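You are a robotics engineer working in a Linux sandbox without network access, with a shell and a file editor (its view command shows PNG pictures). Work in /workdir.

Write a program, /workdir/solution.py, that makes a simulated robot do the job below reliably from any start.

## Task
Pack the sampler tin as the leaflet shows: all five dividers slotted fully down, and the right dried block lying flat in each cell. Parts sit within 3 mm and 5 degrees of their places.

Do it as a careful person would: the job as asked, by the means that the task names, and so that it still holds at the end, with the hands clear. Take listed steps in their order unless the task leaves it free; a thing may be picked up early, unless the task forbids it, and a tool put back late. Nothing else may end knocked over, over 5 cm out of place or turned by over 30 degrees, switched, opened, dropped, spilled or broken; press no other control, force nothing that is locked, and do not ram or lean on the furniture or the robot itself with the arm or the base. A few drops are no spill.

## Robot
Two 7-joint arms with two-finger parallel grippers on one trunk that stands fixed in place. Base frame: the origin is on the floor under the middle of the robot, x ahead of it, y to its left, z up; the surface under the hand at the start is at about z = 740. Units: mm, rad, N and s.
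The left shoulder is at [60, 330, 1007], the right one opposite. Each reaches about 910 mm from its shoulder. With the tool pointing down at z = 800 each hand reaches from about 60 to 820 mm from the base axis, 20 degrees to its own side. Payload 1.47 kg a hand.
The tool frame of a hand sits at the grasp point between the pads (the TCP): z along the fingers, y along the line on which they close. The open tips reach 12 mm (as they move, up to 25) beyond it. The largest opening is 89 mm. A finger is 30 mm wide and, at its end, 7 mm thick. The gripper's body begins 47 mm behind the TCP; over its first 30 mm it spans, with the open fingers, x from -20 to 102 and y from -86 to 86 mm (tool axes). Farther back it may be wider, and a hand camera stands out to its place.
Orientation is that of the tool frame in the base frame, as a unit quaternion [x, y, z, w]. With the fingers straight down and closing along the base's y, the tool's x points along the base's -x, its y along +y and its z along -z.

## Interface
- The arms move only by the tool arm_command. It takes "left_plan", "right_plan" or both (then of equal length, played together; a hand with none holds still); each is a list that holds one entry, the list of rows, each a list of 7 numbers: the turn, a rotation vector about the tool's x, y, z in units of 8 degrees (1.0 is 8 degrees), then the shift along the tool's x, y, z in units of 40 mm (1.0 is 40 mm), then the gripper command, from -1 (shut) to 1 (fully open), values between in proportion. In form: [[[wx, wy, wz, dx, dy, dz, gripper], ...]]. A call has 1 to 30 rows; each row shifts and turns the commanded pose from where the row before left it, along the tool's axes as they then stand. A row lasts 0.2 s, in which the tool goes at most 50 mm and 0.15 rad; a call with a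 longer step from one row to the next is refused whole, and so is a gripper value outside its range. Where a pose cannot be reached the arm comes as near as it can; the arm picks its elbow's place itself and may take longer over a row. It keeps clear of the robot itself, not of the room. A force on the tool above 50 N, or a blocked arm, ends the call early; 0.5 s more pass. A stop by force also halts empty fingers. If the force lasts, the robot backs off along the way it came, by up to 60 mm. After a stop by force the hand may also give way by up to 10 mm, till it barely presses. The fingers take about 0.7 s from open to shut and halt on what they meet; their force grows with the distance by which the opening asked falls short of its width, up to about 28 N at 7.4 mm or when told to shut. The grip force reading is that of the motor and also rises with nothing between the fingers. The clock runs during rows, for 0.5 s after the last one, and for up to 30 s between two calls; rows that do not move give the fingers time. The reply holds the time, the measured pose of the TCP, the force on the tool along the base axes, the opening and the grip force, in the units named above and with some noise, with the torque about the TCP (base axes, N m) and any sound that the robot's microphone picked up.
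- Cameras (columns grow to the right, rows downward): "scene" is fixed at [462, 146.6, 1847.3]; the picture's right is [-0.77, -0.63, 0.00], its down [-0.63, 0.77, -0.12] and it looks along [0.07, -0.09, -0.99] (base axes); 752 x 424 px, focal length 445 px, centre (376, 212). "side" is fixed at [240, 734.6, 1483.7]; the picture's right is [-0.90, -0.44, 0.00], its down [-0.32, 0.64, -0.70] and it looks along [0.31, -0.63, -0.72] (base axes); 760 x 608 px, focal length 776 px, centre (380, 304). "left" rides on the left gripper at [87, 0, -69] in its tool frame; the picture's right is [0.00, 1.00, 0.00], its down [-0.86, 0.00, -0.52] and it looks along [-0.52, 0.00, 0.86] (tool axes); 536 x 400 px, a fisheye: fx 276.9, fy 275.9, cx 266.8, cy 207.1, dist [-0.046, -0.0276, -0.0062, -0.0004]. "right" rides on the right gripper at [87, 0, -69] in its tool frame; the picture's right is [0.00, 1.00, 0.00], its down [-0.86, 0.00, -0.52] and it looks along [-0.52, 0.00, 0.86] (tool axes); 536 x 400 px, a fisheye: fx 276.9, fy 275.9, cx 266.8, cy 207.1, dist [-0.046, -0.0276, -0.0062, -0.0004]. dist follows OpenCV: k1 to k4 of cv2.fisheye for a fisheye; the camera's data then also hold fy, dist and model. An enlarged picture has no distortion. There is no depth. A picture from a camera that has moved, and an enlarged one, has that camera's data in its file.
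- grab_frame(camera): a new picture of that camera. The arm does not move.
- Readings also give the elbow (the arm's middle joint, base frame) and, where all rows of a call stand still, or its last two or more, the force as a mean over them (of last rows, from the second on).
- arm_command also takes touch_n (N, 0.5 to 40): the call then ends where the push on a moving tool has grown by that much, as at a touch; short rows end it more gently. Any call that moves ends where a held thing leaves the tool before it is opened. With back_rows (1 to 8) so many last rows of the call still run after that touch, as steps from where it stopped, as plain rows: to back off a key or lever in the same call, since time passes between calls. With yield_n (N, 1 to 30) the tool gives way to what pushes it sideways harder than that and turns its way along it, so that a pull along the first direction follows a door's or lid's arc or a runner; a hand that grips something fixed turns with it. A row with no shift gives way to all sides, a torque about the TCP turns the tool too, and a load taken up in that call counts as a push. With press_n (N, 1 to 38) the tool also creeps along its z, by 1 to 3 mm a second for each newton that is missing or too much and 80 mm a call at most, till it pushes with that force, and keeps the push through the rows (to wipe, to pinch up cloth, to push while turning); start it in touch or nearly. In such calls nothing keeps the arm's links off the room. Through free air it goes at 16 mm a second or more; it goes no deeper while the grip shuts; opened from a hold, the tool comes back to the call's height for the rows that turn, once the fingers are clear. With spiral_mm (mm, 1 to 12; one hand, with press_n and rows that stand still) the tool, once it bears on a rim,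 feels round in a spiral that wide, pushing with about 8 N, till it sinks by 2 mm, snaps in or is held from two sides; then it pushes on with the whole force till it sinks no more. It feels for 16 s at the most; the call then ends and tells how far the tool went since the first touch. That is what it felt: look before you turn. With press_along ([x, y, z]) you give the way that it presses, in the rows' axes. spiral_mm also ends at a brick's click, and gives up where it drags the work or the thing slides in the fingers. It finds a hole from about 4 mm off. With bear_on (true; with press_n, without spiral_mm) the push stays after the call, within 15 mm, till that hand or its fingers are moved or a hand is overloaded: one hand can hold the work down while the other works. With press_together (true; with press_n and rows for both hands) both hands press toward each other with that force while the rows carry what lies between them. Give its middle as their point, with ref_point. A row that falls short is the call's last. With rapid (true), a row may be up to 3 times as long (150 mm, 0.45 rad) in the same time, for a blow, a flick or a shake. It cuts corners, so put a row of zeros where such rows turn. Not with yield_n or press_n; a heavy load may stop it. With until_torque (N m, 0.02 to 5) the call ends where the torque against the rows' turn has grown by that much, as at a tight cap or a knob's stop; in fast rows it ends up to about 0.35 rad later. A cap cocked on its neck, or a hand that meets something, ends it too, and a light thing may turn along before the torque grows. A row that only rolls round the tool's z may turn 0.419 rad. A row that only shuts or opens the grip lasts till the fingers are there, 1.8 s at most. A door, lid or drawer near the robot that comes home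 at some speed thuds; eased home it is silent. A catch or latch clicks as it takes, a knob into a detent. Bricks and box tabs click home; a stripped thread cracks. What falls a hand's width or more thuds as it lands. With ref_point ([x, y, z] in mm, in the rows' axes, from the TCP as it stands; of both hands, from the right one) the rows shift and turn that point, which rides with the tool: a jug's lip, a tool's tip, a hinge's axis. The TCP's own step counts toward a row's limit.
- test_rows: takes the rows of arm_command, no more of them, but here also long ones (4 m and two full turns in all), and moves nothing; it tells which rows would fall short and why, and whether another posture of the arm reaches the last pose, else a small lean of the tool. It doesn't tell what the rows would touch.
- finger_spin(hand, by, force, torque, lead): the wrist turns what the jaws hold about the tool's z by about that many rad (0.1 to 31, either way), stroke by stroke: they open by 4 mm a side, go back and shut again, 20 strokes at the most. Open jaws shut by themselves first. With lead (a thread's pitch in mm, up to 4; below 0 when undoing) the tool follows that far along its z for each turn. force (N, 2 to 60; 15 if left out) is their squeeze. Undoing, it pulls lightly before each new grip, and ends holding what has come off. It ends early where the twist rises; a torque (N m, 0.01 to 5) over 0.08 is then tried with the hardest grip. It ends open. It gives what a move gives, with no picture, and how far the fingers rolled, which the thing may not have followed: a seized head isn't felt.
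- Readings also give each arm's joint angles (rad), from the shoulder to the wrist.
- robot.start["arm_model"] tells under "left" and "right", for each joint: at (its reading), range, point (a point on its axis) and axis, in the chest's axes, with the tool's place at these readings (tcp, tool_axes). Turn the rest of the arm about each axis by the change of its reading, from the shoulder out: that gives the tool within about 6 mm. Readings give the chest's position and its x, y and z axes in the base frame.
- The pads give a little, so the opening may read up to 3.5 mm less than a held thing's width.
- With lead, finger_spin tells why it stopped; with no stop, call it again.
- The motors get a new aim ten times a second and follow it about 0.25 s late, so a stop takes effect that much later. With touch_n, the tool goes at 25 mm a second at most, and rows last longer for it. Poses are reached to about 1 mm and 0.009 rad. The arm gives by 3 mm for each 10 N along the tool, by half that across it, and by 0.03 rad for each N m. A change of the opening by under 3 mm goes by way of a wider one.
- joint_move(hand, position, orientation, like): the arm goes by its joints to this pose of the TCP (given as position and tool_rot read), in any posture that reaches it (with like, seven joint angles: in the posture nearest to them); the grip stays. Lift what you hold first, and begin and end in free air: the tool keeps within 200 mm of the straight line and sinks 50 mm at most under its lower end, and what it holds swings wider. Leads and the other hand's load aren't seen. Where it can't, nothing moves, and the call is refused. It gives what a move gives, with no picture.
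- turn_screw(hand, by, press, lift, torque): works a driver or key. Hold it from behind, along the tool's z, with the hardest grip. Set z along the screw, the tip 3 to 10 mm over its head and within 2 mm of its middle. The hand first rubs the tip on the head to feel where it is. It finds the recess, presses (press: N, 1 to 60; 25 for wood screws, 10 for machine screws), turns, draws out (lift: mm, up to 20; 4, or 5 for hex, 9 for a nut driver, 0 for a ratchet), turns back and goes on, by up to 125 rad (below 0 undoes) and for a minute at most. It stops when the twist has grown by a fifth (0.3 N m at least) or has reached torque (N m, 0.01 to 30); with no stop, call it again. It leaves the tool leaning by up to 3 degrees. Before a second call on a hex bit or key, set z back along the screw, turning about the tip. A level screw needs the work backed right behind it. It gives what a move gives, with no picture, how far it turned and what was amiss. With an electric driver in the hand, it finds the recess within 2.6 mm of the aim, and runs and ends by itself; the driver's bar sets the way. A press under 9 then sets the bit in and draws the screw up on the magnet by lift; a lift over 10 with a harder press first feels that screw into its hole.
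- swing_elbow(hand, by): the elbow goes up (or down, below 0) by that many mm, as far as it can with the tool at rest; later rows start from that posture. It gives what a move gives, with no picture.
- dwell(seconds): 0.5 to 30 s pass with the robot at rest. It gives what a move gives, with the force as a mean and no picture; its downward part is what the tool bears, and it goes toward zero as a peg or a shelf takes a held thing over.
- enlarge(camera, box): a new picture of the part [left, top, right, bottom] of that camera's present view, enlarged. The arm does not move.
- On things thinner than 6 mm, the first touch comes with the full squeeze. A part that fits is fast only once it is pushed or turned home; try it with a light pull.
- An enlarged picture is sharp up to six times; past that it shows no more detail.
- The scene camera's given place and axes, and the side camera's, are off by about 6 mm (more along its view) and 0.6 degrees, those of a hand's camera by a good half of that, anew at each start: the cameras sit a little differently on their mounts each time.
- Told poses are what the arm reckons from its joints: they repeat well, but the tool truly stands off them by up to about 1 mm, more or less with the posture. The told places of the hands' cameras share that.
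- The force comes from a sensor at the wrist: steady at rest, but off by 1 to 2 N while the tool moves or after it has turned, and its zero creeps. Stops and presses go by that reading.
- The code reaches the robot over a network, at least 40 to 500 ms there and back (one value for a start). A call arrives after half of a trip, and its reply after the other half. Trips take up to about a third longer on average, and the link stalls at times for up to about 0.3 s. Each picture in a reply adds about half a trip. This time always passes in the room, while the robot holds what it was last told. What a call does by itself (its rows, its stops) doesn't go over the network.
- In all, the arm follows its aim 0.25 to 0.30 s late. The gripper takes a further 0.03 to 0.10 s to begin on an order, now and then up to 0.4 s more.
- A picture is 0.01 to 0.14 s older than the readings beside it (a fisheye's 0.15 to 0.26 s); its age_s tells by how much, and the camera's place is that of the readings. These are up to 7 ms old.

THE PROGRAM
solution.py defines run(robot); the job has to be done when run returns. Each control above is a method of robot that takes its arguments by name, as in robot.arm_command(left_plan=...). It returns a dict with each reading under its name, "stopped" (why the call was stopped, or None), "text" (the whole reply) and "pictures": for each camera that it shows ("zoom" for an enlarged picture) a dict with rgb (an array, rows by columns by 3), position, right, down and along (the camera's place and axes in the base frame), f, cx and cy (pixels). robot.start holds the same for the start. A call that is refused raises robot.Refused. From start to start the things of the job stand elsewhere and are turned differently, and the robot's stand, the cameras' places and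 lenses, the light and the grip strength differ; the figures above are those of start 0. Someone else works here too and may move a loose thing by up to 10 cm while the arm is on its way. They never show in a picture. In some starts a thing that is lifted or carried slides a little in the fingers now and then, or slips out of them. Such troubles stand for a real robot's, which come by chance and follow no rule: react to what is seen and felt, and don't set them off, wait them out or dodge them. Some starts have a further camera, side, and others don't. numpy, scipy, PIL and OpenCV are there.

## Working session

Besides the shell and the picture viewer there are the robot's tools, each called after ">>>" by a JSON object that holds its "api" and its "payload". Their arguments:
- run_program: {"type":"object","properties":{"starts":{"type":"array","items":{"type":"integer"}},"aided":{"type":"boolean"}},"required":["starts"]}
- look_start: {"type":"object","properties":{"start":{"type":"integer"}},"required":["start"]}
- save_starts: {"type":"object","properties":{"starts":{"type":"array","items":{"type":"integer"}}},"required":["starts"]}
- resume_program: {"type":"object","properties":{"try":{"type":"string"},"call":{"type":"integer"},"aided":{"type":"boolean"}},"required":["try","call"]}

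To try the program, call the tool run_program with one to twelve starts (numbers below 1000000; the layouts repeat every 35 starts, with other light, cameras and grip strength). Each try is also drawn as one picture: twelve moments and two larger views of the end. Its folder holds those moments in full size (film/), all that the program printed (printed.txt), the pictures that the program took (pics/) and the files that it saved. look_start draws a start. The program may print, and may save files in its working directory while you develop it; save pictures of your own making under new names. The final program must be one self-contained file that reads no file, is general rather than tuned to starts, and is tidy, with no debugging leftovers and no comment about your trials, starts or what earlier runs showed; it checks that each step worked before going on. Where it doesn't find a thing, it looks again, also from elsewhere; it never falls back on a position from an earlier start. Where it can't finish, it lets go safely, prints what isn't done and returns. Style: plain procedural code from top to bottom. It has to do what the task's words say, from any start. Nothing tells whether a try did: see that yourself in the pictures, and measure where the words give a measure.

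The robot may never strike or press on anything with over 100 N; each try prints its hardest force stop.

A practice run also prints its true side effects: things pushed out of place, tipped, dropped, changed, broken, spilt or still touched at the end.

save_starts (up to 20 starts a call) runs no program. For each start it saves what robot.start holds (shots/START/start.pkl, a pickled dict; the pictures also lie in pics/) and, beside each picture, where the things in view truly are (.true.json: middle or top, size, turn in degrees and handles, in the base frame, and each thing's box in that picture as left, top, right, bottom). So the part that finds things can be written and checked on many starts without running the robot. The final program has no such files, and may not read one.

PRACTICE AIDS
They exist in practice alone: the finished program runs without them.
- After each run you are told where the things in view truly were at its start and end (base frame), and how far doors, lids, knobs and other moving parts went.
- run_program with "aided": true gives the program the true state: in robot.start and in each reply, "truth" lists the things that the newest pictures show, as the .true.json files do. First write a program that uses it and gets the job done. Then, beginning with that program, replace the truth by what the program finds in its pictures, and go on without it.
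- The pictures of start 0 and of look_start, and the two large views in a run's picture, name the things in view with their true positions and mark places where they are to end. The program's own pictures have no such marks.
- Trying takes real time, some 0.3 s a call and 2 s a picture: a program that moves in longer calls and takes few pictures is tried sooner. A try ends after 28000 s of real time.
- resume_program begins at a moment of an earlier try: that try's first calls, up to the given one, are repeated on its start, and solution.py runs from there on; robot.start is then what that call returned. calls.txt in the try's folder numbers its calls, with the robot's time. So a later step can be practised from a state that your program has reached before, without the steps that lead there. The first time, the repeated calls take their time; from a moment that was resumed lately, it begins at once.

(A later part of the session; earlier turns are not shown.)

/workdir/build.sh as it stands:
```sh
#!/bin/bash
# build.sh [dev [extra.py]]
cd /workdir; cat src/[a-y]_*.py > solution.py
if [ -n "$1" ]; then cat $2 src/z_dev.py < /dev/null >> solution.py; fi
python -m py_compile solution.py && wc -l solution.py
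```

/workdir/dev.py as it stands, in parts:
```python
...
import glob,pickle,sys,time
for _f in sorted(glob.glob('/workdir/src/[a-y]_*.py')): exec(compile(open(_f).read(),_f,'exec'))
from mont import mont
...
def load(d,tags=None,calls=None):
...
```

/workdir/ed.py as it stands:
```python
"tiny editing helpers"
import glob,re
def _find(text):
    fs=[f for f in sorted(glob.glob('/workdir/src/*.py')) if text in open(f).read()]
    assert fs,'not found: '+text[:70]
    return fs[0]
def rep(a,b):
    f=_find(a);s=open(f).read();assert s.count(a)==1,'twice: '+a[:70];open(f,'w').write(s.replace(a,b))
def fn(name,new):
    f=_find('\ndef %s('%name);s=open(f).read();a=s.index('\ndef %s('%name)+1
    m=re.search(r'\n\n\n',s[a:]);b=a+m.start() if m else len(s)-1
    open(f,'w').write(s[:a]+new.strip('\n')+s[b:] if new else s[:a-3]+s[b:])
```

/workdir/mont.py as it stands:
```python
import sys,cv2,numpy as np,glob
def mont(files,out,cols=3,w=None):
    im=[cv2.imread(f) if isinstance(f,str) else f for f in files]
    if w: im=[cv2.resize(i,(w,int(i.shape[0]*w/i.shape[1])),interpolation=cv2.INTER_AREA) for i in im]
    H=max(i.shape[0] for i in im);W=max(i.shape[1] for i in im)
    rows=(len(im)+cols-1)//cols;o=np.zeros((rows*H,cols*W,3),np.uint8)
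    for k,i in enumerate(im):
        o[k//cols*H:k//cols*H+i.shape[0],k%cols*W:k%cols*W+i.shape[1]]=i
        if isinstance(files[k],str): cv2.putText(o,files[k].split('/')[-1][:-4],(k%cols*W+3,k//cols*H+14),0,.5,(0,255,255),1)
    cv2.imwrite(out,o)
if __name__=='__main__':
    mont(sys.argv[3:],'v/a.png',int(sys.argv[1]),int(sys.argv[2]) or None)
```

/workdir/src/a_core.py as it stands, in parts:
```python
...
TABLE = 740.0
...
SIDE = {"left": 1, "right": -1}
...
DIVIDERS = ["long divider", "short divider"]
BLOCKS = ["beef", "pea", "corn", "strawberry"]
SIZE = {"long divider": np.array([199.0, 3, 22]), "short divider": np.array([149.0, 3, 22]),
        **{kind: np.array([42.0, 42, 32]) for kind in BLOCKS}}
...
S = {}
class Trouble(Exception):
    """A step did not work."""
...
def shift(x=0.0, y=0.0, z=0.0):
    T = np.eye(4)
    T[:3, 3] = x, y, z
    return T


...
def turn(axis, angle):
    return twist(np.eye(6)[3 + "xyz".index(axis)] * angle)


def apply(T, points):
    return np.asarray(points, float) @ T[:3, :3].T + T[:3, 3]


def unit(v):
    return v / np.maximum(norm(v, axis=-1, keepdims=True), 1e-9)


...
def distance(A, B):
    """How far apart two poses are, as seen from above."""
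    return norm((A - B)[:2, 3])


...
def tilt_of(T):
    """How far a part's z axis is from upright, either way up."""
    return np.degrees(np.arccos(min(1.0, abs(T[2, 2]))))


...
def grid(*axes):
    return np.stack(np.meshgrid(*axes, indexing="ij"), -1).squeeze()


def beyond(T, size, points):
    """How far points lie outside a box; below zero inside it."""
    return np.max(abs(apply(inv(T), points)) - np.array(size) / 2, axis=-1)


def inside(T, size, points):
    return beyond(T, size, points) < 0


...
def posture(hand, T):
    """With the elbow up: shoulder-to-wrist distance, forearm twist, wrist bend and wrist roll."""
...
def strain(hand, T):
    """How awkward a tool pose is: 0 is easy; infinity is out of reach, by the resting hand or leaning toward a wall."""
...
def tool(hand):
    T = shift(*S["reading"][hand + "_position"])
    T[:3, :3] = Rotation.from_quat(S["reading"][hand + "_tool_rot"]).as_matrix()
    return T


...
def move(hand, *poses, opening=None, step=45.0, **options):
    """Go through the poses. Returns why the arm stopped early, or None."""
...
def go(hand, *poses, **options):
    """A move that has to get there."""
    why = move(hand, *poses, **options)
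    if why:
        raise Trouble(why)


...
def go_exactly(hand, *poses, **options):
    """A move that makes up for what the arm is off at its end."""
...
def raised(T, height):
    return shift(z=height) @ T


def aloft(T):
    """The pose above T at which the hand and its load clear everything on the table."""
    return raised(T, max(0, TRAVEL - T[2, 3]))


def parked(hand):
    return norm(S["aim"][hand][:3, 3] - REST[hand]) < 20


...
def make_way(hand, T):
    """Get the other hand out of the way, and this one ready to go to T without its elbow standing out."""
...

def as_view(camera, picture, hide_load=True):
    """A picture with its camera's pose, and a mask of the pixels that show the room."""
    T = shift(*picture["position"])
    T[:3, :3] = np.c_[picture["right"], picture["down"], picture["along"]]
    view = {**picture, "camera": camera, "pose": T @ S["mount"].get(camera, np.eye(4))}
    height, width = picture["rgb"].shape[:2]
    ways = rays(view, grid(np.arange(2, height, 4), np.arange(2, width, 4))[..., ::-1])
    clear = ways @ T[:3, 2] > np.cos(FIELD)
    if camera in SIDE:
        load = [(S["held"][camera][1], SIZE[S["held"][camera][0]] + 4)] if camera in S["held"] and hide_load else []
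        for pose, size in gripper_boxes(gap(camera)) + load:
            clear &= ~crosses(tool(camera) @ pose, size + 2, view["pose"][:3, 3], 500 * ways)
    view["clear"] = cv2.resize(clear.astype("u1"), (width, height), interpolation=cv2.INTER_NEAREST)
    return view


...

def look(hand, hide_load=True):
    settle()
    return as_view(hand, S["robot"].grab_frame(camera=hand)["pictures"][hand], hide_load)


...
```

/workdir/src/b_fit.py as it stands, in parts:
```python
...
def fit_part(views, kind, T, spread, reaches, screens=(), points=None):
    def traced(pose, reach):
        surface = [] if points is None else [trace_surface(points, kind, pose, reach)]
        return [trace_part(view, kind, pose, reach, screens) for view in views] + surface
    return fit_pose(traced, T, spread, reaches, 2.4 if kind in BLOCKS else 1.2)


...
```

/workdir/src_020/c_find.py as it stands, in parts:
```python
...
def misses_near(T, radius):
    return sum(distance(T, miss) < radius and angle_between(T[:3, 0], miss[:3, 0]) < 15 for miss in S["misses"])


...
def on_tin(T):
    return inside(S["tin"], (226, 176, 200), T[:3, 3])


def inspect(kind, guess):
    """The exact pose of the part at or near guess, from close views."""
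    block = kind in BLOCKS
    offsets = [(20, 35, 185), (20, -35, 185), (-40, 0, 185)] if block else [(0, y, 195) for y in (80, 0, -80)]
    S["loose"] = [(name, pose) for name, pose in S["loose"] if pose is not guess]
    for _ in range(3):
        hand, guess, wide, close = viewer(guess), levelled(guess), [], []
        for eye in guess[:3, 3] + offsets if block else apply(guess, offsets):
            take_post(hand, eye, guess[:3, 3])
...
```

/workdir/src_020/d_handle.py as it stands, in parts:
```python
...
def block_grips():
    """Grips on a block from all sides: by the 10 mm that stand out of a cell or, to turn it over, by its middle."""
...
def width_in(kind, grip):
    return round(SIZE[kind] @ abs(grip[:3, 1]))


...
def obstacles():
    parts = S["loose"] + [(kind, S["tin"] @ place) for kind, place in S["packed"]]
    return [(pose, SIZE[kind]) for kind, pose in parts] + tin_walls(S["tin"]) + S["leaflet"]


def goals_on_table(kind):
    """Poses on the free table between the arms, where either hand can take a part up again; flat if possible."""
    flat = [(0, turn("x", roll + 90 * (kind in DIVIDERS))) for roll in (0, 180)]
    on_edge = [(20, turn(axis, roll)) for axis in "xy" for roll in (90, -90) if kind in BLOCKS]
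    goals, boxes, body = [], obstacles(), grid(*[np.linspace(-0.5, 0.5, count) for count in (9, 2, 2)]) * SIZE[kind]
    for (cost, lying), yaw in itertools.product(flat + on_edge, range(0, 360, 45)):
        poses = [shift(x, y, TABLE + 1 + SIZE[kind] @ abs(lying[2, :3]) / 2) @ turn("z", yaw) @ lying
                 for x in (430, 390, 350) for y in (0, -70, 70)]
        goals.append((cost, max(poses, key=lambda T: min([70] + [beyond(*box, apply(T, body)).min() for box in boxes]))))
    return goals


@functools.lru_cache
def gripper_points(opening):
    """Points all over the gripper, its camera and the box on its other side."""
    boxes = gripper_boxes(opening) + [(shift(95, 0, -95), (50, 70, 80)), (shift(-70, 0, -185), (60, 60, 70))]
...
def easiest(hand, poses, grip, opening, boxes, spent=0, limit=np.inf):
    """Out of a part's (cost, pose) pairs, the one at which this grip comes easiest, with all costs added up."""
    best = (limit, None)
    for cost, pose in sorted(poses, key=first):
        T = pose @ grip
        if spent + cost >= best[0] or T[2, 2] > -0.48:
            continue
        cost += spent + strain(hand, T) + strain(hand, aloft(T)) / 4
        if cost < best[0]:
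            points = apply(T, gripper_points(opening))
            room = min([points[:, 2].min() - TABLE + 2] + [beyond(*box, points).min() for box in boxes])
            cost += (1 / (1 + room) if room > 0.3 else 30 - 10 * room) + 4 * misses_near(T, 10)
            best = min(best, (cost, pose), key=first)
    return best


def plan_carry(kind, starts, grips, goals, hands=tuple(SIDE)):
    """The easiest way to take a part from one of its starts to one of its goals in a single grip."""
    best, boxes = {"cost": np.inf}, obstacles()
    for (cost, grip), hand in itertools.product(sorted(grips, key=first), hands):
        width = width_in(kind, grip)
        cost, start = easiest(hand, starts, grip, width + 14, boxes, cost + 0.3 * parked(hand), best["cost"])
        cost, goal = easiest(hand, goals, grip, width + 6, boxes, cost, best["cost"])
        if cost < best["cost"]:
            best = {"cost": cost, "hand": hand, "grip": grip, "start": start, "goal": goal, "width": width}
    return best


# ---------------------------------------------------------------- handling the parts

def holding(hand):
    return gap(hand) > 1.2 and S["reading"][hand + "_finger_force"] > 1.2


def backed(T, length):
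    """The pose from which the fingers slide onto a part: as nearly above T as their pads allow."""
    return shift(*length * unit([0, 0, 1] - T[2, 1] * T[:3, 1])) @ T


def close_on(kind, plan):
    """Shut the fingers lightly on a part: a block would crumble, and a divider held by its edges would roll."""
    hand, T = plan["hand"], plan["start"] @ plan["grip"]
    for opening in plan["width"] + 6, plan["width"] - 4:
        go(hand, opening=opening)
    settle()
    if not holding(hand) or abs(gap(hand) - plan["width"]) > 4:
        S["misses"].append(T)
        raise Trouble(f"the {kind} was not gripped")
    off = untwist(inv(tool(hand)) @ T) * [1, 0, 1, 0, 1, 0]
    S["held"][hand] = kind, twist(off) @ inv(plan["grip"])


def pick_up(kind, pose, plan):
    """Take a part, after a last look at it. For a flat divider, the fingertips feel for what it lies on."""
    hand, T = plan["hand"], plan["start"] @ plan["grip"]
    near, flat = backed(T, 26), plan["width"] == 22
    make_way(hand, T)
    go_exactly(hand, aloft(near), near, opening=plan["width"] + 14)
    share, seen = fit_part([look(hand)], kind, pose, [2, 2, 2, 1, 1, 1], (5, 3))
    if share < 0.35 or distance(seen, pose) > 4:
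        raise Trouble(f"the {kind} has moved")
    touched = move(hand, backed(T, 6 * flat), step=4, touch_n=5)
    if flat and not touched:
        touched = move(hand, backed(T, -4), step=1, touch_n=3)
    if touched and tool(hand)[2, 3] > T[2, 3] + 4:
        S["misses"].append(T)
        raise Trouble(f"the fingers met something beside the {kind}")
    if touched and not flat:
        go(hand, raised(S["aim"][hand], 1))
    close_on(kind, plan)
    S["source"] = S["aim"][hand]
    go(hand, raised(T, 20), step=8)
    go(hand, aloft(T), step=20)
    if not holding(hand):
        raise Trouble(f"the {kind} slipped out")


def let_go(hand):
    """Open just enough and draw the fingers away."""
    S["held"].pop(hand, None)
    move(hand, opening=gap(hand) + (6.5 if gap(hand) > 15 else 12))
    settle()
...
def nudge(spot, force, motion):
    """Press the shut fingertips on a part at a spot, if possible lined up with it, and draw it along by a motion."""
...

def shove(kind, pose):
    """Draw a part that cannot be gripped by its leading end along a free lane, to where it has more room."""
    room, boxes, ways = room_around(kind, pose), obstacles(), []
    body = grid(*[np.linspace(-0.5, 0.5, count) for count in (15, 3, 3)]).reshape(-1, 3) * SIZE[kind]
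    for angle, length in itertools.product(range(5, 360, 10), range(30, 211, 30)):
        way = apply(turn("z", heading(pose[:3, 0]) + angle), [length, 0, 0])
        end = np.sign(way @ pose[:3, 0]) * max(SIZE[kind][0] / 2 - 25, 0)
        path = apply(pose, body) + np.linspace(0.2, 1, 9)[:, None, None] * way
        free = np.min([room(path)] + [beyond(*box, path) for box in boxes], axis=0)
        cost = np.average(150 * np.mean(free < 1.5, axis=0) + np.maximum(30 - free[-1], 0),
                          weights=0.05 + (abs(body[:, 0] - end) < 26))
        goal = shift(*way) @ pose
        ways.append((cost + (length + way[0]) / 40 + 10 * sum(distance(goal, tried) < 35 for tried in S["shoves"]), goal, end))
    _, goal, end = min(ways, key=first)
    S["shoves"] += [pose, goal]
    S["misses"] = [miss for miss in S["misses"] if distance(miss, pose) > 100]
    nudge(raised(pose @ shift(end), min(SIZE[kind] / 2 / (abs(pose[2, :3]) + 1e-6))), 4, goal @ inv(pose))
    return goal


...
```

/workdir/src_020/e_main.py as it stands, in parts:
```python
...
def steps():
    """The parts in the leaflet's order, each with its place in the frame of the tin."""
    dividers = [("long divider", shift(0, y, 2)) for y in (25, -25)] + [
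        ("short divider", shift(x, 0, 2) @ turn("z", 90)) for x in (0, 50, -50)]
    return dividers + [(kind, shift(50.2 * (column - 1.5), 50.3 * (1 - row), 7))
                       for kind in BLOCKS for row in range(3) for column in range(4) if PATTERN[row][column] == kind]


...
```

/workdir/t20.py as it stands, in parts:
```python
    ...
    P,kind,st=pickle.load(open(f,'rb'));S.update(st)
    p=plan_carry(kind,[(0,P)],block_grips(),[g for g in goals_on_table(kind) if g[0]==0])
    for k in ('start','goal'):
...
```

```bash
cd /workdir && cat > /tmp/e.py <<'E'
import sys; sys.path.insert(0,'/workdir')
from ed import *
fn('goals_on_table', '''
def goals_on_table(kind):
    """Poses on the free table between the arms: flat, or so slanted that a block settles flat, or else on its edge."""
    ways = [(0, turn("x", flip + 90 * (kind in DIVIDERS))) for flip in (0, 180)]
    if kind in BLOCKS:
        ways += [(3, turn(axis, roll)) for axis in "xy" for roll in (25, -25, 155, -155)]
        ways += [(20, turn(axis, roll)) for axis in "xy" for roll in (90, -90)]
    goals, boxes, body = [], obstacles(), grid(*[np.linspace(-0.5, 0.5, count) for count in (9, 2, 2)]) * SIZE[kind]
    for (cost, lying), yaw in itertools.product(ways, range(0, 360, 45)):
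        poses = [shift(x, y, TABLE + 1 + SIZE[kind] @ abs(lying[2, :3]) / 2) @ turn("z", yaw) @ lying
                 for x in (430, 390, 350) for y in (0, -70, 70)]
        pose = max(poses, key=lambda T: min([70] + [beyond(*box, apply(T, body)).min() for box in boxes]))
        goals.append((cost * (1 + abs(pose[0, 2]) / 5), pose))
    return goals
''')
rep('''        cost += spent + strain(hand, T) + strain(hand, aloft(T)) / 4
''','''        cost += spent + strain(hand, T) + strain(hand, aloft(T)) / 4 + (max(tilt_of(T) - 45, 0) / 5) ** 2
''')
rep('+ 4 * misses_near(T, 10)\n','+ 4 * misses_near(T, 10) ** 2\n')
fn('plan_carry','''
def plan_carry(kind, starts, grips, goals, hands=tuple(SIDE)):
    """The easiest way to take a part from one of its starts to one of its goals in a single grip."""
    best, boxes = {"cost": np.inf}, obstacles()
    slacks = [(0, 14), (8, 4)] if kind in BLOCKS and sunk(starts[0][1]) else [(0, 14)]
    for (cost, grip), hand, (extra, slack) in itertools.product(sorted(grips, key=first), hands, slacks):
        width = width_in(kind, grip)
        cost, start = easiest(hand, starts, grip, width + slack, boxes, cost + extra + 0.3 * parked(hand), best["cost"])
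        cost, goal = easiest(hand, goals, grip, width + 6, boxes, cost, best["cost"])
        if cost < best["cost"]:
            best = {"cost": cost, "hand": hand, "grip": grip, "start": start, "goal": goal, "width": width, "slack": slack}
    return best
''')
rep('for opening in plan["width"] + 6, plan["width"] - 4:','for opening in plan["width"] + min(plan["slack"], 6), plan["width"] - 4:')
rep('''        S["misses"].append(T)
        raise Trouble(f"the {kind} was not gripped")''','''        raise Trouble(f"the {kind} was not gripped")''')
fn('pick_up','''
def pick_up(kind, pose, plan):
    """Take a part, after a last look at it. A grip counts as a miss till it has worked.

    For a flat divider, the fingertips feel for what it lies on.
    """
    hand, T = plan["hand"], plan["start"] @ plan["grip"]
    near, flat = backed(T, 26), plan["width"] == 22
    S["misses"].append(T)
    make_way(hand, T)
    go_exactly(hand, aloft(near), near, opening=plan["width"] + plan["slack"])
    share, seen = fit_part([look(hand)], kind, pose, [2, 2, 2, 1, 1, 1], (5, 3))
    if share < 0.35 or distance(seen, pose) > 4:
        raise Trouble(f"the {kind} has moved")
    touched = move(hand, backed(T, 6 * flat), step=4, touch_n=5)
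    if flat and not touched:
        touched = move(hand, backed(T, -4), step=1, touch_n=3)
    if touched and tool(hand)[2, 3] > T[2, 3] + 4:
        raise Trouble(f"the fingers met something beside the {kind}")
    if touched and not flat:
        go(hand, raised(S["aim"][hand], 1))
    close_on(kind, plan)
    S["source"] = S["aim"][hand]
    go(hand, raised(T, 20), step=8)
    go(hand, aloft(T), step=20)
    if not holding(hand):
        raise Trouble(f"the {kind} slipped out")
    S["misses"].pop()
''')
rep('''def shove(kind, pose):
    """Draw a part that cannot be gripped by its leading end along a free lane, to where it has more room."""
''','''def draw_apart(pose):
    """Draw a block that has fallen into a wrong cell and its neighbours apart, as far as their cells allow."""
    cell = goal = min((S["tin"] @ place for kind, place in steps() if kind in BLOCKS), key=lambda T: distance(T, pose))
    for other in [S["tin"] @ place for kind, place in S["packed"] if kind in BLOCKS]:
        if distance(other, cell) < 60:
            way = 3 * unit((other - cell)[:2, 3])
            nudge(raised(other, 16), 4, shift(*way))
            goal = shift(*-way) @ goal
    nudge(top_of("beef", pose), 4, shift(*(goal - pose)[:2, 3]))
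    return goal


def top_of(kind, pose):
    return raised(pose, min(SIZE[kind] / 2 / (abs(pose[2, :3]) + 1e-6)))


def shove(kind, pose):
    """Draw a part that cannot be gripped by its leading end along a free lane, to where it has more room."""
    S["misses"] = [miss for miss in S["misses"] if distance(miss, pose) > 100]
    if kind in BLOCKS and sunk(pose):
        return draw_apart(pose)
''')
rep('range(5, 360, 10), range(30, 211, 30))','range(5, 360, 10), [30] if on_tin(pose) else range(30, 211, 30))')
rep('''    S["misses"] = [miss for miss in S["misses"] if distance(miss, pose) > 100]
    nudge(raised(pose @ shift(end), min(SIZE[kind] / 2 / (abs(pose[2, :3]) + 1e-6))), 4, goal @ inv(pose))''','''    nudge(top_of(kind, pose @ shift(end)), 4, goal @ inv(pose))''')
rep('''def inspect(kind, guess):''','''def sunk(T):
    return inside(S["tin"], (200, 150, 30), T[:3, 3])


def inspect(kind, guess):''')
rep('def as_view(camera, picture, hide_load=True):','def as_view(camera, picture):')
rep(' if camera in S["held"] and hide_load else []',' if camera in S["held"] else []')
rep('def look(hand, hide_load=True):','def look(hand):')
rep('["pictures"][hand], hide_load)','["pictures"][hand])')
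E
python /tmp/e.py && cat > t18.py <<'E'
from dev import *
for f in sorted(glob.glob('case_*.pkl')):
    P,kind,st=pickle.load(open(f,'rb'));S.update(st);print(f,P[:3,3],P[:3,2],[o[:3,3] for k,o in S['loose'] if distance(o,P)<90])
    t=time.time()
    p=plan_carry(kind,[(0,P)],block_grips(),goals_on_table(kind))
    A,B=p['start']@p['grip'],p['goal']@p['grip']
    print('  %s %.1f %s>%s'%(p['hand'][0],p['cost'],A[:2,2].round(1),B[:2,2].round(1)),p['goal'][:3,3],'tilt',round(tilt_of(p['goal'])),np.round(posture(p['hand'],A)),np.round(posture(p['hand'],B)),A[2,0].round(2),B[2,0].round(2),'%.1fs'%(time.time()-t))
E
python t18.py
```

```text
case_1144.pkl [430.11  -1.   761.18] [1.   0.02 0.04] []
  l 6.3 [0.4 0. ]>[0.5 0.5] [430.     0.   764.38] tilt 25 [368.  47.  21.  88.] [466.  49.  64. -40.] 0.38 -0.71 1.6s
case_1173.pkl [430.47   1.64 761.22] [0.01 1.   0.01] []
  l 5.6 [-0.  -0.3]>[0.5 0.5] [430.     0.   764.38] tilt 25 [382.  37.  27. -85.] [466.  49.  64. -40.] 0.33 -0.71 1.6s
case_591.pkl [ 693.09 -348.39  760.94] [ 0.04  1.   -0.01] []
  r 5.8 [ 0.  -0.3]>[ 0.5 -0.5] [430.     0.   764.38] tilt 25 [ 562.   25.   57. -112.] [466.  49.  64.  40.] 0.35 -0.71 1.3s
case_661.pkl [ 712.1  -445.65  760.87] [-0.19 -0.98  0.02] [array([ 656., -382.,  771.])]
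  r 5.7 [-0.1 -0.4]>[-0.5  0.5] [430.     0.   764.38] tilt 25 [ 598.   23.   64. -109.] [486.  44.  68. -39.] 0.36 -0.71 1.4s
```

```bash
cd /workdir && cat mkres.py; ls runs | tail -12; grep -n -E "relay|again" runs/020_start70/log.txt | head -5; grep -n -E "relay|again" runs/020_start44/log.txt | head -5;  grep -n -E "relay|again|shove" runs/020_start49/log.txt | head -30; cat cs.py
```

```text
"mkres.py RUN CALL [extra.py]: dev build that restores the state at that call"
import sys,pickle,base64,os,numpy as np
L=pickle.load(open(sys.argv[1]+'/log.pkl','rb'));c=int(sys.argv[2])
st=dict([r['state'] for n,k,r,t in L[:c+1] if 'state' in r][-1]);st['to do']=st.pop('todo')
st['lens']={h:{k:v for k,v in r['pictures'][h].items() if k!='rgb'} for n,_,r,t in L[:60] for h in('left','right') if h in r['pictures']}
open('x_res.py','w').write('''

def prepare():
    import pickle, base64
    S.update(pickle.loads(base64.b64decode(%r)))
    for h in SIDE: S["opening"][h] = gap(h)
    if not globals().get("NOSURVEY"): survey()
'''%base64.b64encode(pickle.dumps(st))+(open(sys.argv[3]).read() if len(sys.argv)>3 else ''))
os.system('./build.sh dev x_res.py')
017_start12
017_start13
017_start5
017_start6
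018_start6
019_start5
020_start36
020_start44
020_start49
020_start52
020_start70
020_start88
26:      ! 110 put_in stopped in row 5 (left hand): it sank and bears again, or is (785.0, 0.9)
35:      ! 148 put_in stopped in row 5 (left hand): it sank and bears again, or is (784.4, 0.5)
108: 539  934 relay
111:trying again: stopped in row 17 (right hand): the arm was blocked (forearm on something outside); the commanded pose is now the measured one
116: 591 1028 relay
89:trying again: SABOTAGE beef 0.58
102: 551  762 relay
106: 585  806 relay
117: 661  907 relay
120:trying again: stopped in row 19 (right hand): the arm was blocked; the commanded pose is now the measured one
26:      ! 112 put_in stopped in row 5 (left hand): it sank and bears again, or is (784.5, 1.7)
33:trying again: SABOTAGE long divider 1.00
103: 531  723 relay
117:trying again: the beef does not go in
131:trying again: the beef has moved
159:trying again: SABOTAGE corn 0.99
165: 936 1268 relay
168:trying again: the fingers met something beside the corn
174: 990 1351 relay
177:trying again: the fingers met something beside the corn
183:1042 1436 relay
186:trying again: the fingers met something beside the corn
192:1103 1524 relay
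195:trying again: the fingers met something beside the corn
201:1157 1606 shove
207:trying again: the fingers met something beside the corn
215:1246 1746 relay
218:trying again: the fingers met something beside the corn
224:1304 1833 relay
227:trying again: the fingers met something beside the corn
233:1356 1917 relay
236:trying again: the fingers met something beside the corn
242:1417 2010 shove
244:trying again: a part is out of reach
250:1465 2085 relay
253:trying again: the fingers met something beside the corn
259:1519 2169 relay
262:trying again: the fingers met something beside the corn
268:1571 2251 relay
271:trying again: the fingers met something beside the corn
"compact story of a run between calls"
import sys,re
a,b=int(sys.argv[2]),int(sys.argv[3]);on=False;o=''
for l in open(sys.argv[1]+'/log.txt'):
    m=re.match(r'[ !]*(\d+) ',l)
    if m: on=a<=int(m[1])<=b
    if not on or re.search('fit_tin|survey|stand_up$|nudge$',l): continue
    l=' '.join(l.split())
    m=re.match(r'(\d+) \d+ fit_\w+ (\w\w).*? (\d\.\d+) \[(.*?)\](?: ERR \[(.*?)\] (\S+) tilt (\S+))?',l)
    if m: o+='\n%s %s %s %s e%s t%s'%(m[1],m[2],m[3],[round(float(x)) for x in m[4].split()],m[5] and [round(float(x)) for x in m[5].split()],m[7]);continue
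    m=re.match(r'.* pick_up .* (\w)\w+ cost (\S+) lean (\S+) off (\S+) tilt (\S+)',l)
    if m: o+=' PICK %s c%s l%s o%s t%s'%m.groups();continue
    m=re.match(r'! (\d+) (\w+) .*\((\d+\.\d)',l)
    if m: o+=' !%s %s'%(m[2][:3],m[3]);continue
    o+=' '+re.sub(r'^\d+ \d+ |trying again: (the )?|stopped in row.*?: ','',l)[:70 if 'UNS' in l else 18]
print(o)
```

```bash
cd /workdir && python cs.py runs/020_start70 500 600; python cs.py runs/020_start44 500 665; python mkres.py runs/020_start44 661
```

```text
 close_on 40.8 5.8
527 be 0.93 [575, 85, 765] e[0, 0, 0] t0.3/0 SEATED beef [ 1.3 
539 pe 1.0 [693, -348, 762] eNone tNone relay PICK r c5.1 l30 o0 t60 !pic 866.3 the arm was blocke
591 pe 1.0 [693, -348, 761] eNone tNone relay PICK r c5.2 l30 o0 t60 !pic 862.8 the arm was blocke

504 be 1.0 [587, -112, 759] e[0, 0, 0] t8.2/7 PICK l c0.9 l5 o0 t3 close_on 40.5 9.8 !put 801.6
539 be 0.97 [696, 53, 766] e[0, 1, 0] t3.0/0 SEATED beef [ 1.4 
551 be 1.0 [609, -197, 776] e[0, 0, 0] t89.8/90 relay PICK r c20.6 l90 o0 t0 close_on 40.5 9.5
585 be 1.0 [431, 0, 761] e[0, 1, 0] t89.5/90 relay PICK r c10.8 l45 o0 t44 close_on 40.9 9.8
614 be 1.0 [430, 0, 756] eNone tNone PICK r c0.6 l0 o0 t0 close_on 40.5 9.5
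649 be 0.98 [586, 17, 765] e[0, -1, 0] t2.1/180 SEATED beef [-0.1 
661 pe 1.0 [712, -446, 761] eNone tNone relay PICK r c6.3 l30 o0 t59 !pic 869.8 the arm was blocke
1351 solution.py
```

>>> {"api": "resume_program", "payload": {"try": "020_start44", "call": 661, "aided": true}}

```text
start 44: the program crashed; ended at 1115 s after 146 calls; force stops 0; side effects: none; picture: runs/021_start44/film.png
truly, at the start (base frame, mm): sampler tin middle [668.0, 55.0, 758.0], turned 172.0 degrees; long divider middle [546.0, 285.0, 758.0], turned -90.0 degrees; long divider middle [591.0, 285.0, 758.0], turned -90.0 degrees; short divider middle [636.0, 285.0, 758.0], turned -90.0 degrees; short divider middle [681.0, 285.0, 758.0], turned -90.0 degrees; short divider middle [726.0, 285.0, 758.0], turned -90.0 degrees; dried beef block middle [587.0, -112.0, 759.0], turned 98.0 degrees; dried beef block middle [579.0, -240.0, 771.0], turned -87.0 degrees; dried beef block middle [581.0, -312.0, 771.0], turned -92.0 degrees; dried beef block middle [583.0, -413.0, 771.0], turned 78.0 degrees; dried strawberry block middle [651.0, -166.0, 771.0], turned -90.0 degrees; dried strawberry block middle [653.0, -238.0, 771.0], turned -89.0 degrees; dried corn block middle [655.0, -310.0, 771.0], turned -85.0 degrees; dried corn block middle [657.0, -382.0, 771.0], turned -92.0 degrees; dried corn block middle [725.0, -164.0, 771.0], turned -91.0 degrees; dried corn block middle [727.0, -236.0, 771.0], turned -92.0 degrees
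truly, at the end (base frame, mm): sampler tin middle [669.0, 56.0, 758.0], turned 171.0 degrees; long divider middle [673.0, 80.0, 760.0], turned -9.0 degrees; long divider middle [665.0, 31.0, 760.0], turned 171.0 degrees; short divider middle [670.0, 55.0, 760.0], turned 81.0 degrees; short divider middle [719.0, 48.0, 760.0], turned -99.0 degrees; short divider middle [620.0, 64.0, 760.0], turned 81.0 degrees; dried beef block middle [695.0, 52.0, 765.0], turned 171.0 degrees; dried beef block middle [751.0, 94.0, 765.0], turned -9.0 degrees; dried beef block middle [645.0, 59.0, 765.0], turned -99.0 degrees; dried beef block middle [587.0, 18.0, 765.0], turned 171.0 degrees; dried strawberry block middle [651.0, -166.0, 771.0], turned -90.0 degrees; dried strawberry block middle [653.0, -238.0, 771.0], turned -89.0 degrees; dried corn block middle [655.0, -310.0, 771.0], turned -85.0 degrees; dried corn block middle [657.0, -382.0, 771.0], turned -92.0 degrees; dried corn block middle [725.0, -164.0, 771.0], turned -91.0 degrees; dried corn block middle [727.0, -236.0, 771.0], turned -92.0 degrees
Traceback (most recent call last):
  File "solution.py", line 1349, in run
    try: _run(robot)
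         ~~~~^^^^^^^
  File "solution.py", line 1274, in run
    pack(kind)
    ~~~~^^^^^^
  File "solution.py", line 1223, in pack
    pose = inspect(kind, choose(kind) if guess is None else guess)
  File "solution.py", line 1321, in g
    try: r = f(*a, **k)
             ~^^^^^^^^^
  File "solution.py", line 826, in inspect
    close.append(zoom(hand, guess[:3, 3], 100) if block else wide[-1])
                 ~~~~^^^^^^^^^^^^^^^^^^^^^^^^^
  File "solution.py", line 374, in zoom
    size = np.array(lens["rgb"].shape[1::-1])
                    ~~~~^^^^^^^
KeyError: 'rgb'
```

```bash
cd /workdir && sed -i 's|    for h in SIDE: S\["opening"\]\[h\] = gap(h)|    for h in SIDE: S["opening"][h] = gap(h); S["lens"][h]["rgb"] = np.zeros((400, 536, 3))|' mkres.py && python mkres.py runs/020_start44 661
```

```text
1351 solution.py
```

>>> {"api": "resume_program", "payload": {"try": "020_start44", "call": 661, "aided": true}}

```text
start 44: the program ran to its end; ended at 1781 s after 699 calls; force stops 0; side effects: none; picture: runs/022_start44/film.png
truly, at the start (base frame, mm): sampler tin middle [668.0, 55.0, 758.0], turned 172.0 degrees; long divider middle [546.0, 285.0, 758.0], turned -90.0 degrees; long divider middle [591.0, 285.0, 758.0], turned -90.0 degrees; short divider middle [636.0, 285.0, 758.0], turned -90.0 degrees; short divider middle [681.0, 285.0, 758.0], turned -90.0 degrees; short divider middle [726.0, 285.0, 758.0], turned -90.0 degrees; dried beef block middle [587.0, -112.0, 759.0], turned 98.0 degrees; dried beef block middle [579.0, -240.0, 771.0], turned -87.0 degrees; dried beef block middle [581.0, -312.0, 771.0], turned -92.0 degrees; dried beef block middle [583.0, -413.0, 771.0], turned 78.0 degrees; dried strawberry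 block middle [651.0, -166.0, 771.0], turned -90.0 degrees; dried strawberry block middle [653.0, -238.0, 771.0], turned -89.0 degrees; dried corn block middle [655.0, -310.0, 771.0], turned -85.0 degrees; dried corn block middle [657.0, -382.0, 771.0], turned -92.0 degrees; dried corn block middle [725.0, -164.0, 771.0], turned -91.0 degrees; dried corn block middle [727.0, -236.0, 771.0], turned -92.0 degrees
truly, at the end (base frame, mm): sampler tin middle [669.0, 56.0, 758.0], turned 171.0 degrees; long divider middle [673.0, 80.0, 760.0], turned -9.0 degrees; long divider middle [665.0, 31.0, 760.0], turned 171.0 degrees; short divider middle [670.0, 55.0, 760.0], turned 81.0 degrees; short divider middle [719.0, 48.0, 760.0], turned -99.0 degrees; short divider middle [620.0, 64.0, 760.0], turned 81.0 degrees; dried beef block middle [695.0, 51.0, 765.0], turned 171.0 degrees; dried beef block middle [751.0, 94.0, 765.0], turned -9.0 degrees; dried beef block middle [645.0, 59.0, 765.0], turned -99.0 degrees; dried beef block middle [586.0, 18.0, 765.0], turned 171.0 degrees; dried strawberry block middle [735.0, -5.0, 765.0], turned 171.0 degrees; dried strawberry block middle [602.0, 117.0, 765.0], turned -99.0 degrees; dried corn block middle [653.0, 109.0, 765.0], turned 81.0 degrees; dried corn block middle [595.0, 67.0, 765.0], turned -97.0 degrees; dried corn block middle [743.0, 43.0, 765.0], turned 172.0 degrees; dried corn block middle [685.0, 3.0, 765.0], turned -99.0 degrees
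```

```bash
cd /workdir; python cs.py runs/022_start44 0 250; ls runs/022_start44; grep -n "SABOTAGE corn" -A8 runs/020_start49/log.txt | cut -c1-150 | head -12;  python mkres.py runs/020_start49 936
```

```text
 review
38 lo 0.85 [672, 81, 761] e[-1, 0, 1] t0.3/0 UNSEATED long divider [-1.5 -0.5 1.1 0.3 -0.8 0.2] !nud 804.0
55 lo 0.84 [672, 81, 761] e[-1, 1, 1] t0.4/0 UNSEATED long divider [-1.5 -0.5 0.9 0.4 -1.1 0.1] !nud 805.1
70 lo 0.86 [672, 81, 761] e[-1, 1, 1] t0.3/0 UNSEATED long divider [-1.8 -0.2 1.2 0.4 -1. 0.2] !nud 804.0
85 lo 0.84 [672, 81, 761] e[-1, 1, 1] t0.2/0 UNSEATED long divider [-1.5 -0.3 1.1 0.4 -1. 0.1] !nud 802.7
102 lo 0.85 [672, 81, 761] e[-1, 1, 1] t0.2/0 SEATED long divide
111 lo 0.79 [666, 32, 761] e[0, 1, 1] t0.6/0 SEATED long divide
120 sh 0.84 [670, 56, 760] e[0, 1, 0] t0.0/1 SEATED short divid
129 sh 0.78 [719, 49, 760] e[0, 1, 0] t0.4/0 SEATED short divid
138 sh 0.81 [620, 65, 760] e[0, 1, 0] t0.6/0 SEATED short divid
153 pe 1.0 [712, -446, 761] eNone tNone relay PICK r c5.4 l70 o0 t21 close_on 40.5 7.4
181 pe 0.99 [422, 7, 757] eNone tNone PICK l c2.1 l0 o0 t0 close_on 40.5 7.7
219 pe 0.97 [702, 102, 766] eNone tNone SEATED pea [-0.6 -
234 pe 0.99 [728, -308, 771] eNone tNone PICK r c1.8 l0 o0 t0 close_on 40.1 7.7
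calls.txt
film
film.png
log.pkl
log.txt
pics
printed.txt
solution.py
159:trying again: SABOTAGE corn 0.99
160- 924 1246 fit_tin measure_tin 1.0 [ 1.8 -0.3 -0.1] ERR [1.2 0.9 0.7] 0.5 tilt 0.3/0
161- 924 1246 fit_tin measure_tin 1.0 [ 1.2 -0.7  0. ] ERR [1.2 0.8 0.5] 0.5 tilt 0.1/0
162- 924 1246 survey 0 0 1 0 4 2
163- 936 1268 fit_tin inspect 1.0 [0.  0.1 0.3] ERR [1.2 1.  0.7] 0.8 tilt 0.4/0
164- 936 1268 fit_block corn 1.0 [590.6 109.1 765.8] ERR [0.6 0.1 0.8] 0.8 tilt 1.3/0
165- 936 1268 relay
166- 936 1268 pick_up corn left cost 62.4 lean 0 off 0 tilt 0
167-      ! 942 pick_up stopped in row 7 (left hand): the force on the tool changed  (800.9, 0.3)
--
469:trying again: SABOTAGE corn 0.74
470-2694 3932 fit_tin measure_tin 0.95 [-0.4  0.  -0. ] ERR [0.9 0.9 1.3] 0.0 tilt 1.4/2
1351 solution.py
```

>>> {"api": "resume_program", "payload": {"try": "020_start49", "call": 936, "aided": true}}

```text
start 49: the program ran to its end; ended at 2730 s after 1070 calls; force stops 0; side effects: none; picture: runs/023_start49/film.png
truly, at the start (base frame, mm): sampler tin middle [616.0, 110.0, 758.0], turned -2.0 degrees; long divider middle [531.0, 425.0, 758.0], turned -60.0 degrees; long divider middle [570.0, 448.0, 758.0], turned -60.0 degrees; short divider middle [609.0, 471.0, 758.0], turned -60.0 degrees; short divider middle [648.0, 493.0, 758.0], turned -60.0 degrees; short divider middle [687.0, 516.0, 758.0], turned -60.0 degrees; dried beef block middle [562.0, -17.0, 771.0], turned -88.0 degrees; dried beef block middle [562.0, -89.0, 771.0], turned -89.0 degrees; dried beef block middle [562.0, -161.0, 771.0], turned -93.0 degrees; dried beef block middle [562.0, -233.0, 771.0], turned -88.0 degrees; dried strawberry block middle [636.0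, -17.0, 771.0], turned -91.0 degrees; dried strawberry block middle [636.0, -89.0, 771.0], turned -90.0 degrees; dried corn block middle [636.0, -161.0, 771.0], turned -86.0 degrees; dried corn block middle [636.0, -233.0, 771.0], turned -93.0 degrees; dried corn block middle [710.0, -17.0, 771.0], turned -93.0 degrees; dried corn block middle [710.0, -89.0, 771.0], turned -93.0 degrees
truly, at the end (base frame, mm): sampler tin middle [617.0, 108.0, 758.0], turned -1.0 degrees; long divider middle [618.0, 132.0, 760.0], turned -1.0 degrees; long divider middle [617.0, 82.0, 760.0], turned -1.0 degrees; short divider middle [617.0, 107.0, 760.0], turned -91.0 degrees; short divider middle [668.0, 107.0, 760.0], turned -91.0 degrees; short divider middle [568.0, 108.0, 760.0], turned -91.0 degrees; dried beef block middle [694.0, 157.0, 765.0], turned -91.0 degrees; dried beef block middle [541.0, 58.0, 765.0], turned -90.0 degrees; dried beef block middle [593.0, 109.0, 765.0], turned -93.0 degrees; dried beef block middle [642.0, 108.0, 765.0], turned 180.0 degrees; dried strawberry block middle [692.0, 57.0, 765.0], turned -90.0 degrees; dried strawberry block middle [544.0, 158.0, 765.0], turned -180.0 degrees; dried corn block middle [543.0, 109.0, 765.0], turned -179.0 degrees; dried corn block middle [592.0, 159.0, 765.0], turned 89.0 degrees; dried corn block middle [642.0, 57.0, 765.0], turned -90.0 degrees; dried corn block middle [692.0, 108.0, 765.0], turned 180.0 degrees
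```

```bash
cd /workdir; python cs.py runs/023_start49 60 1100 | cut -c1-200 | head -70
```

```text
 !nud 803.2
71 lo 0.86 [620, 136, 761] e[2, 1, 1] t0.3/0 SEATED long divide
80 lo 0.77 [619, 86, 761] e[3, 0, 1] t0.6/0 UNSEATED long divider [1.8 0.4 0.8 0.2 0.6 0.4] !nud 805.9
97 lo 0.76 [619, 86, 761] e[3, 0, 1] t0.7/0 SEATED long divide
106 sh 0.77 [618, 109, 761] e[2, -1, 1] t1.2/0 UNSEATED short divider [-1.6 -0.4 0.5 0.1 -1.2 -0.1] !nud 803.1
123 sh 0.73 [618, 109, 761] e[1, -1, 1] t1.1/0 SEATED short divid
132 sh 0.8 [668, 110, 759] e[0, 1, -1] t0.9/0 SEATED short divid
141 sh 0.79 [568, 114, 762] e[1, 2, 2] t2.4/0 UNSEATED short divider [ 2.4 -0.2 1.3 0.1 2.4 0.6] !nud 805.5
156 sh 0.77 [569, 114, 762] e[2, 2, 2] t2.5/0 UNSEATED short divider [ 2. -0.4 1.5 0.3 2.5 0.6] !nud 805.6
169 sh 0.78 [568, 114, 762] e[2, 2, 2] t2.3/0 UNSEATED short divider [ 1.8 -0.3 0.8 0.4 2.2 0.6] !nud 805.6
182 sh 0.78 [568, 114, 762] e[1, 2, 2] t2.2/0 UNSEATED short divider [ 1.9 -0.3 1.1 0.4 2.2 0.7] !nud 805.6
195 sh 0.75 [568, 114, 762] e[2, 2, 2] t2.4/0 UNSEATED short divider [ 2. -0.4 1.5 0.5 2.3 0.6] PICK l c2.3 l0 o50 t2 close_on 3.2 25.1 !put 785.1
227 sh 0.74 [568, 113, 762] e[2, 3, 2] t2.3/0 UNSEATED short divider [ 2.2 -0.4 1.5 0.4 2.4 0.4] !nud 805.4
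242 sh 0.74 [568, 113, 761] e[1, 3, 1] t2.3/0 UNSEATED short divider [ 2. -0.1 0.8 0.4 2.5 0.4] !nud 805.6
255 sh 0.71 [569, 113, 762] e[2, 3, 2] t2.5/0 UNSEATED short divider [ 2.2 -0.5 1.2 0.5 2.7 0.5] !nud 805.5
268 sh 0.76 [568, 113, 762] e[2, 3, 2] t2.5/0 UNSEATED short divider [ 2.3 -0.3 1.4 0.6 2.9 0.5] !nud 805.5
281 sh 0.77 [568, 113, 761] e[2, 3, 1] t2.3/0 UNSEATED short divider [ 1.9 -0.3 1. 0.6 2.7 0.6] PICK l c2.3 l0 o50 t2 close_on 3.2 25.1
309 sh 0.73 [569, 111, 762] e[2, 3, 2] t2.9/0 UNSEATED short divider [ 2.4 -1. 2. 0.5 3.3 -0. ] !nud 805.5
322 sh 0.71 [569, 111, 762] e[2, 3, 2] t2.4/0 UNSEATED short divider [ 2. -0.8 1.5 0.6 2.9 -0.2] !nud 805.3
335 sh 0.72 [569, 111, 761] e[2, 3, 1] t2.6/0 UNSEATED short divider [ 2.1 -1. 1.2 0.6 3.1 0.1] !nud 805.1
350 sh 0.72 [569, 111, 761] e[2, 3, 1] t2.6/0 UNSEATED short divider [ 2. -1. 1.2 0.7 3.1 -0.1] !nud 804.9
365 sh 0.9 [570, 108, 760] e[2, 0, 0] t0.0/0 SEATED short divid
377 co 1.0 [594, 106, 765] e[2, 0, 0] t1.4/0 relay PICK l c50.5 l0 o0 t0 !pic 801.5 fingers met someth
431 co 1.0 [593, 106, 766] e[1, 0, 1] t0.5/0 relay PICK l c40.2 l0 o0 t0 !pic 796.9 close_on 42.0 9.4 !set 788.9
463 co 1.0 [431, -69, 757] e[1, 1, 1] t2.1/0 PICK l c1.8 l0 o0 t0 close_on 42.0 10.8
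494 co 0.92 [593, 159, 766] e[1, 0, 1] t1.3/0 SEATED corn [-1.4 
506 co 1.0 [637, -160, 772] e[1, 1, 1] t0.7/0 PICK r c2.1 l0 o0 t0 close_on 42.0 10.2
544 co 0.89 [543, 109, 766] e[0, 0, 1] t1.3/0 SEATED corn [ 1.4 
556 co 0.99 [710, -88, 772] e[0, 1, 1] t0.9/0 PICK r c4.3 l20 o0 t20 close_on 42.0 8.2
593 co 0.98 [692, 108, 766] e[0, 0, 1] t0.4/0 SEATED corn [-0.1 
605 co 0.99 [710, -16, 772] e[0, 1, 1] t0.6/0 PICK r c2.4 l10 o0 t10 close_on 42.0 8.0
642 co 0.97 [643, 58, 767] e[1, 0, 2] t3.8/0 SEATED corn [ 1. 0
654 st 0.98 [636, -88, 772] e[0, 1, 0] t0.8/0 PICK r c1.8 l0 o0 t0 close_on 40.0 5.7
685 st 0.87 [540, 160, 766] e[-2, 1, 1] t0.9/0 SEATED strawberry 
697 st 0.98 [636, -16, 772] e[0, 1, 1] t0.6/0 PICK l c2.2 l0 o0 t0 close_on 40.4 4.1
733 st 0.95 [694, 56, 766] e[1, 0, 1] t0.9/0 SEATED strawberry  review
745 be 0.97 [695, 158, 765] e[1, 1, 0] t0.9/0 SEATED beef [ 0.5  beef is not where 
805 be 0.98 [563, -161, 771] e[1, 0, 0] t0.6/0 PICK r c2.2 l0 o0 t0 close_on 40.8 7.2
841 be 0.99 [593, 110, 765] e[0, 1, 0] t3.5/0 SEATED beef [ 0.6 
853 be 0.92 [646, 108, 765] e[1, 0, 0] t1.9/0 UNSEATED beef [ 2.6 -0.1 0.1 -0.2 -0.2 0.5] !nud 805.6
883 be 0.99 [645, 108, 766] e[2, 1, 1] t3.2/0 UNSEATED beef [ 2.5 0. 0. 0. 0. -0.5] !nud 805.4
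902 be 0.99 [644, 108, 765] e[2, 0, 0] t1.3/0 SEATED beef [-0.7 
917 be 0.93 [542, 58, 765] e[1, 0, 0] t0.3/0 SEATED beef [-0.2 
929 pe 0.89 [645, 159, 765] eNone tNone SEATED pea [ 0.6 0
941 pe 0.93 [594, 57, 766] eNone tNone SEATED pea [-0.1 -
953 co 0.92 [593, 159, 766] e[2, 0, 1] t1.4/0 SEATED corn [-1.6 
968 co 0.89 [544, 109, 765] e[0, 1, 0] t0.8/0 SEATED corn [ 1.3 
980 co 0.98 [694, 108, 766] e[2, 0, 1] t0.0/0 SEATED corn [ 0. 0
992 co 0.97 [644, 58, 766] e[2, 1, 1] t2.7/0 SEATED corn [ 0.1 
1007 st 0.84 [542, 159, 765] e[0, 1, 0] t0.9/0 UNSEATED strawberry [-2.2 0.8 -0.1 -0. -0.1 -0.2] !nud 805.2
1028 st 0.99 [546, 159, 766] e[2, 1, 1] t2.5/0 SEATED strawberry 
1043 st 0.93 [694, 56, 766] e[1, 0, 0] t0.9/0 UNSEATED strawberry [ 1.5 -1.6 -0.1 0. 0.1 0.9] !nud 806.7
1064 st 0.99 [693, 57, 766] e[1, 0, 1] t1.0/0 SEATED strawberry 
```

```bash
cd /workdir && cp -r src src_023 && ./build.sh && python -m pyflakes solution.py 2>&1 | head; rm -rf runs/*/pics
```

```text
1279 solution.py
python3.13: No module named pyflakes
```

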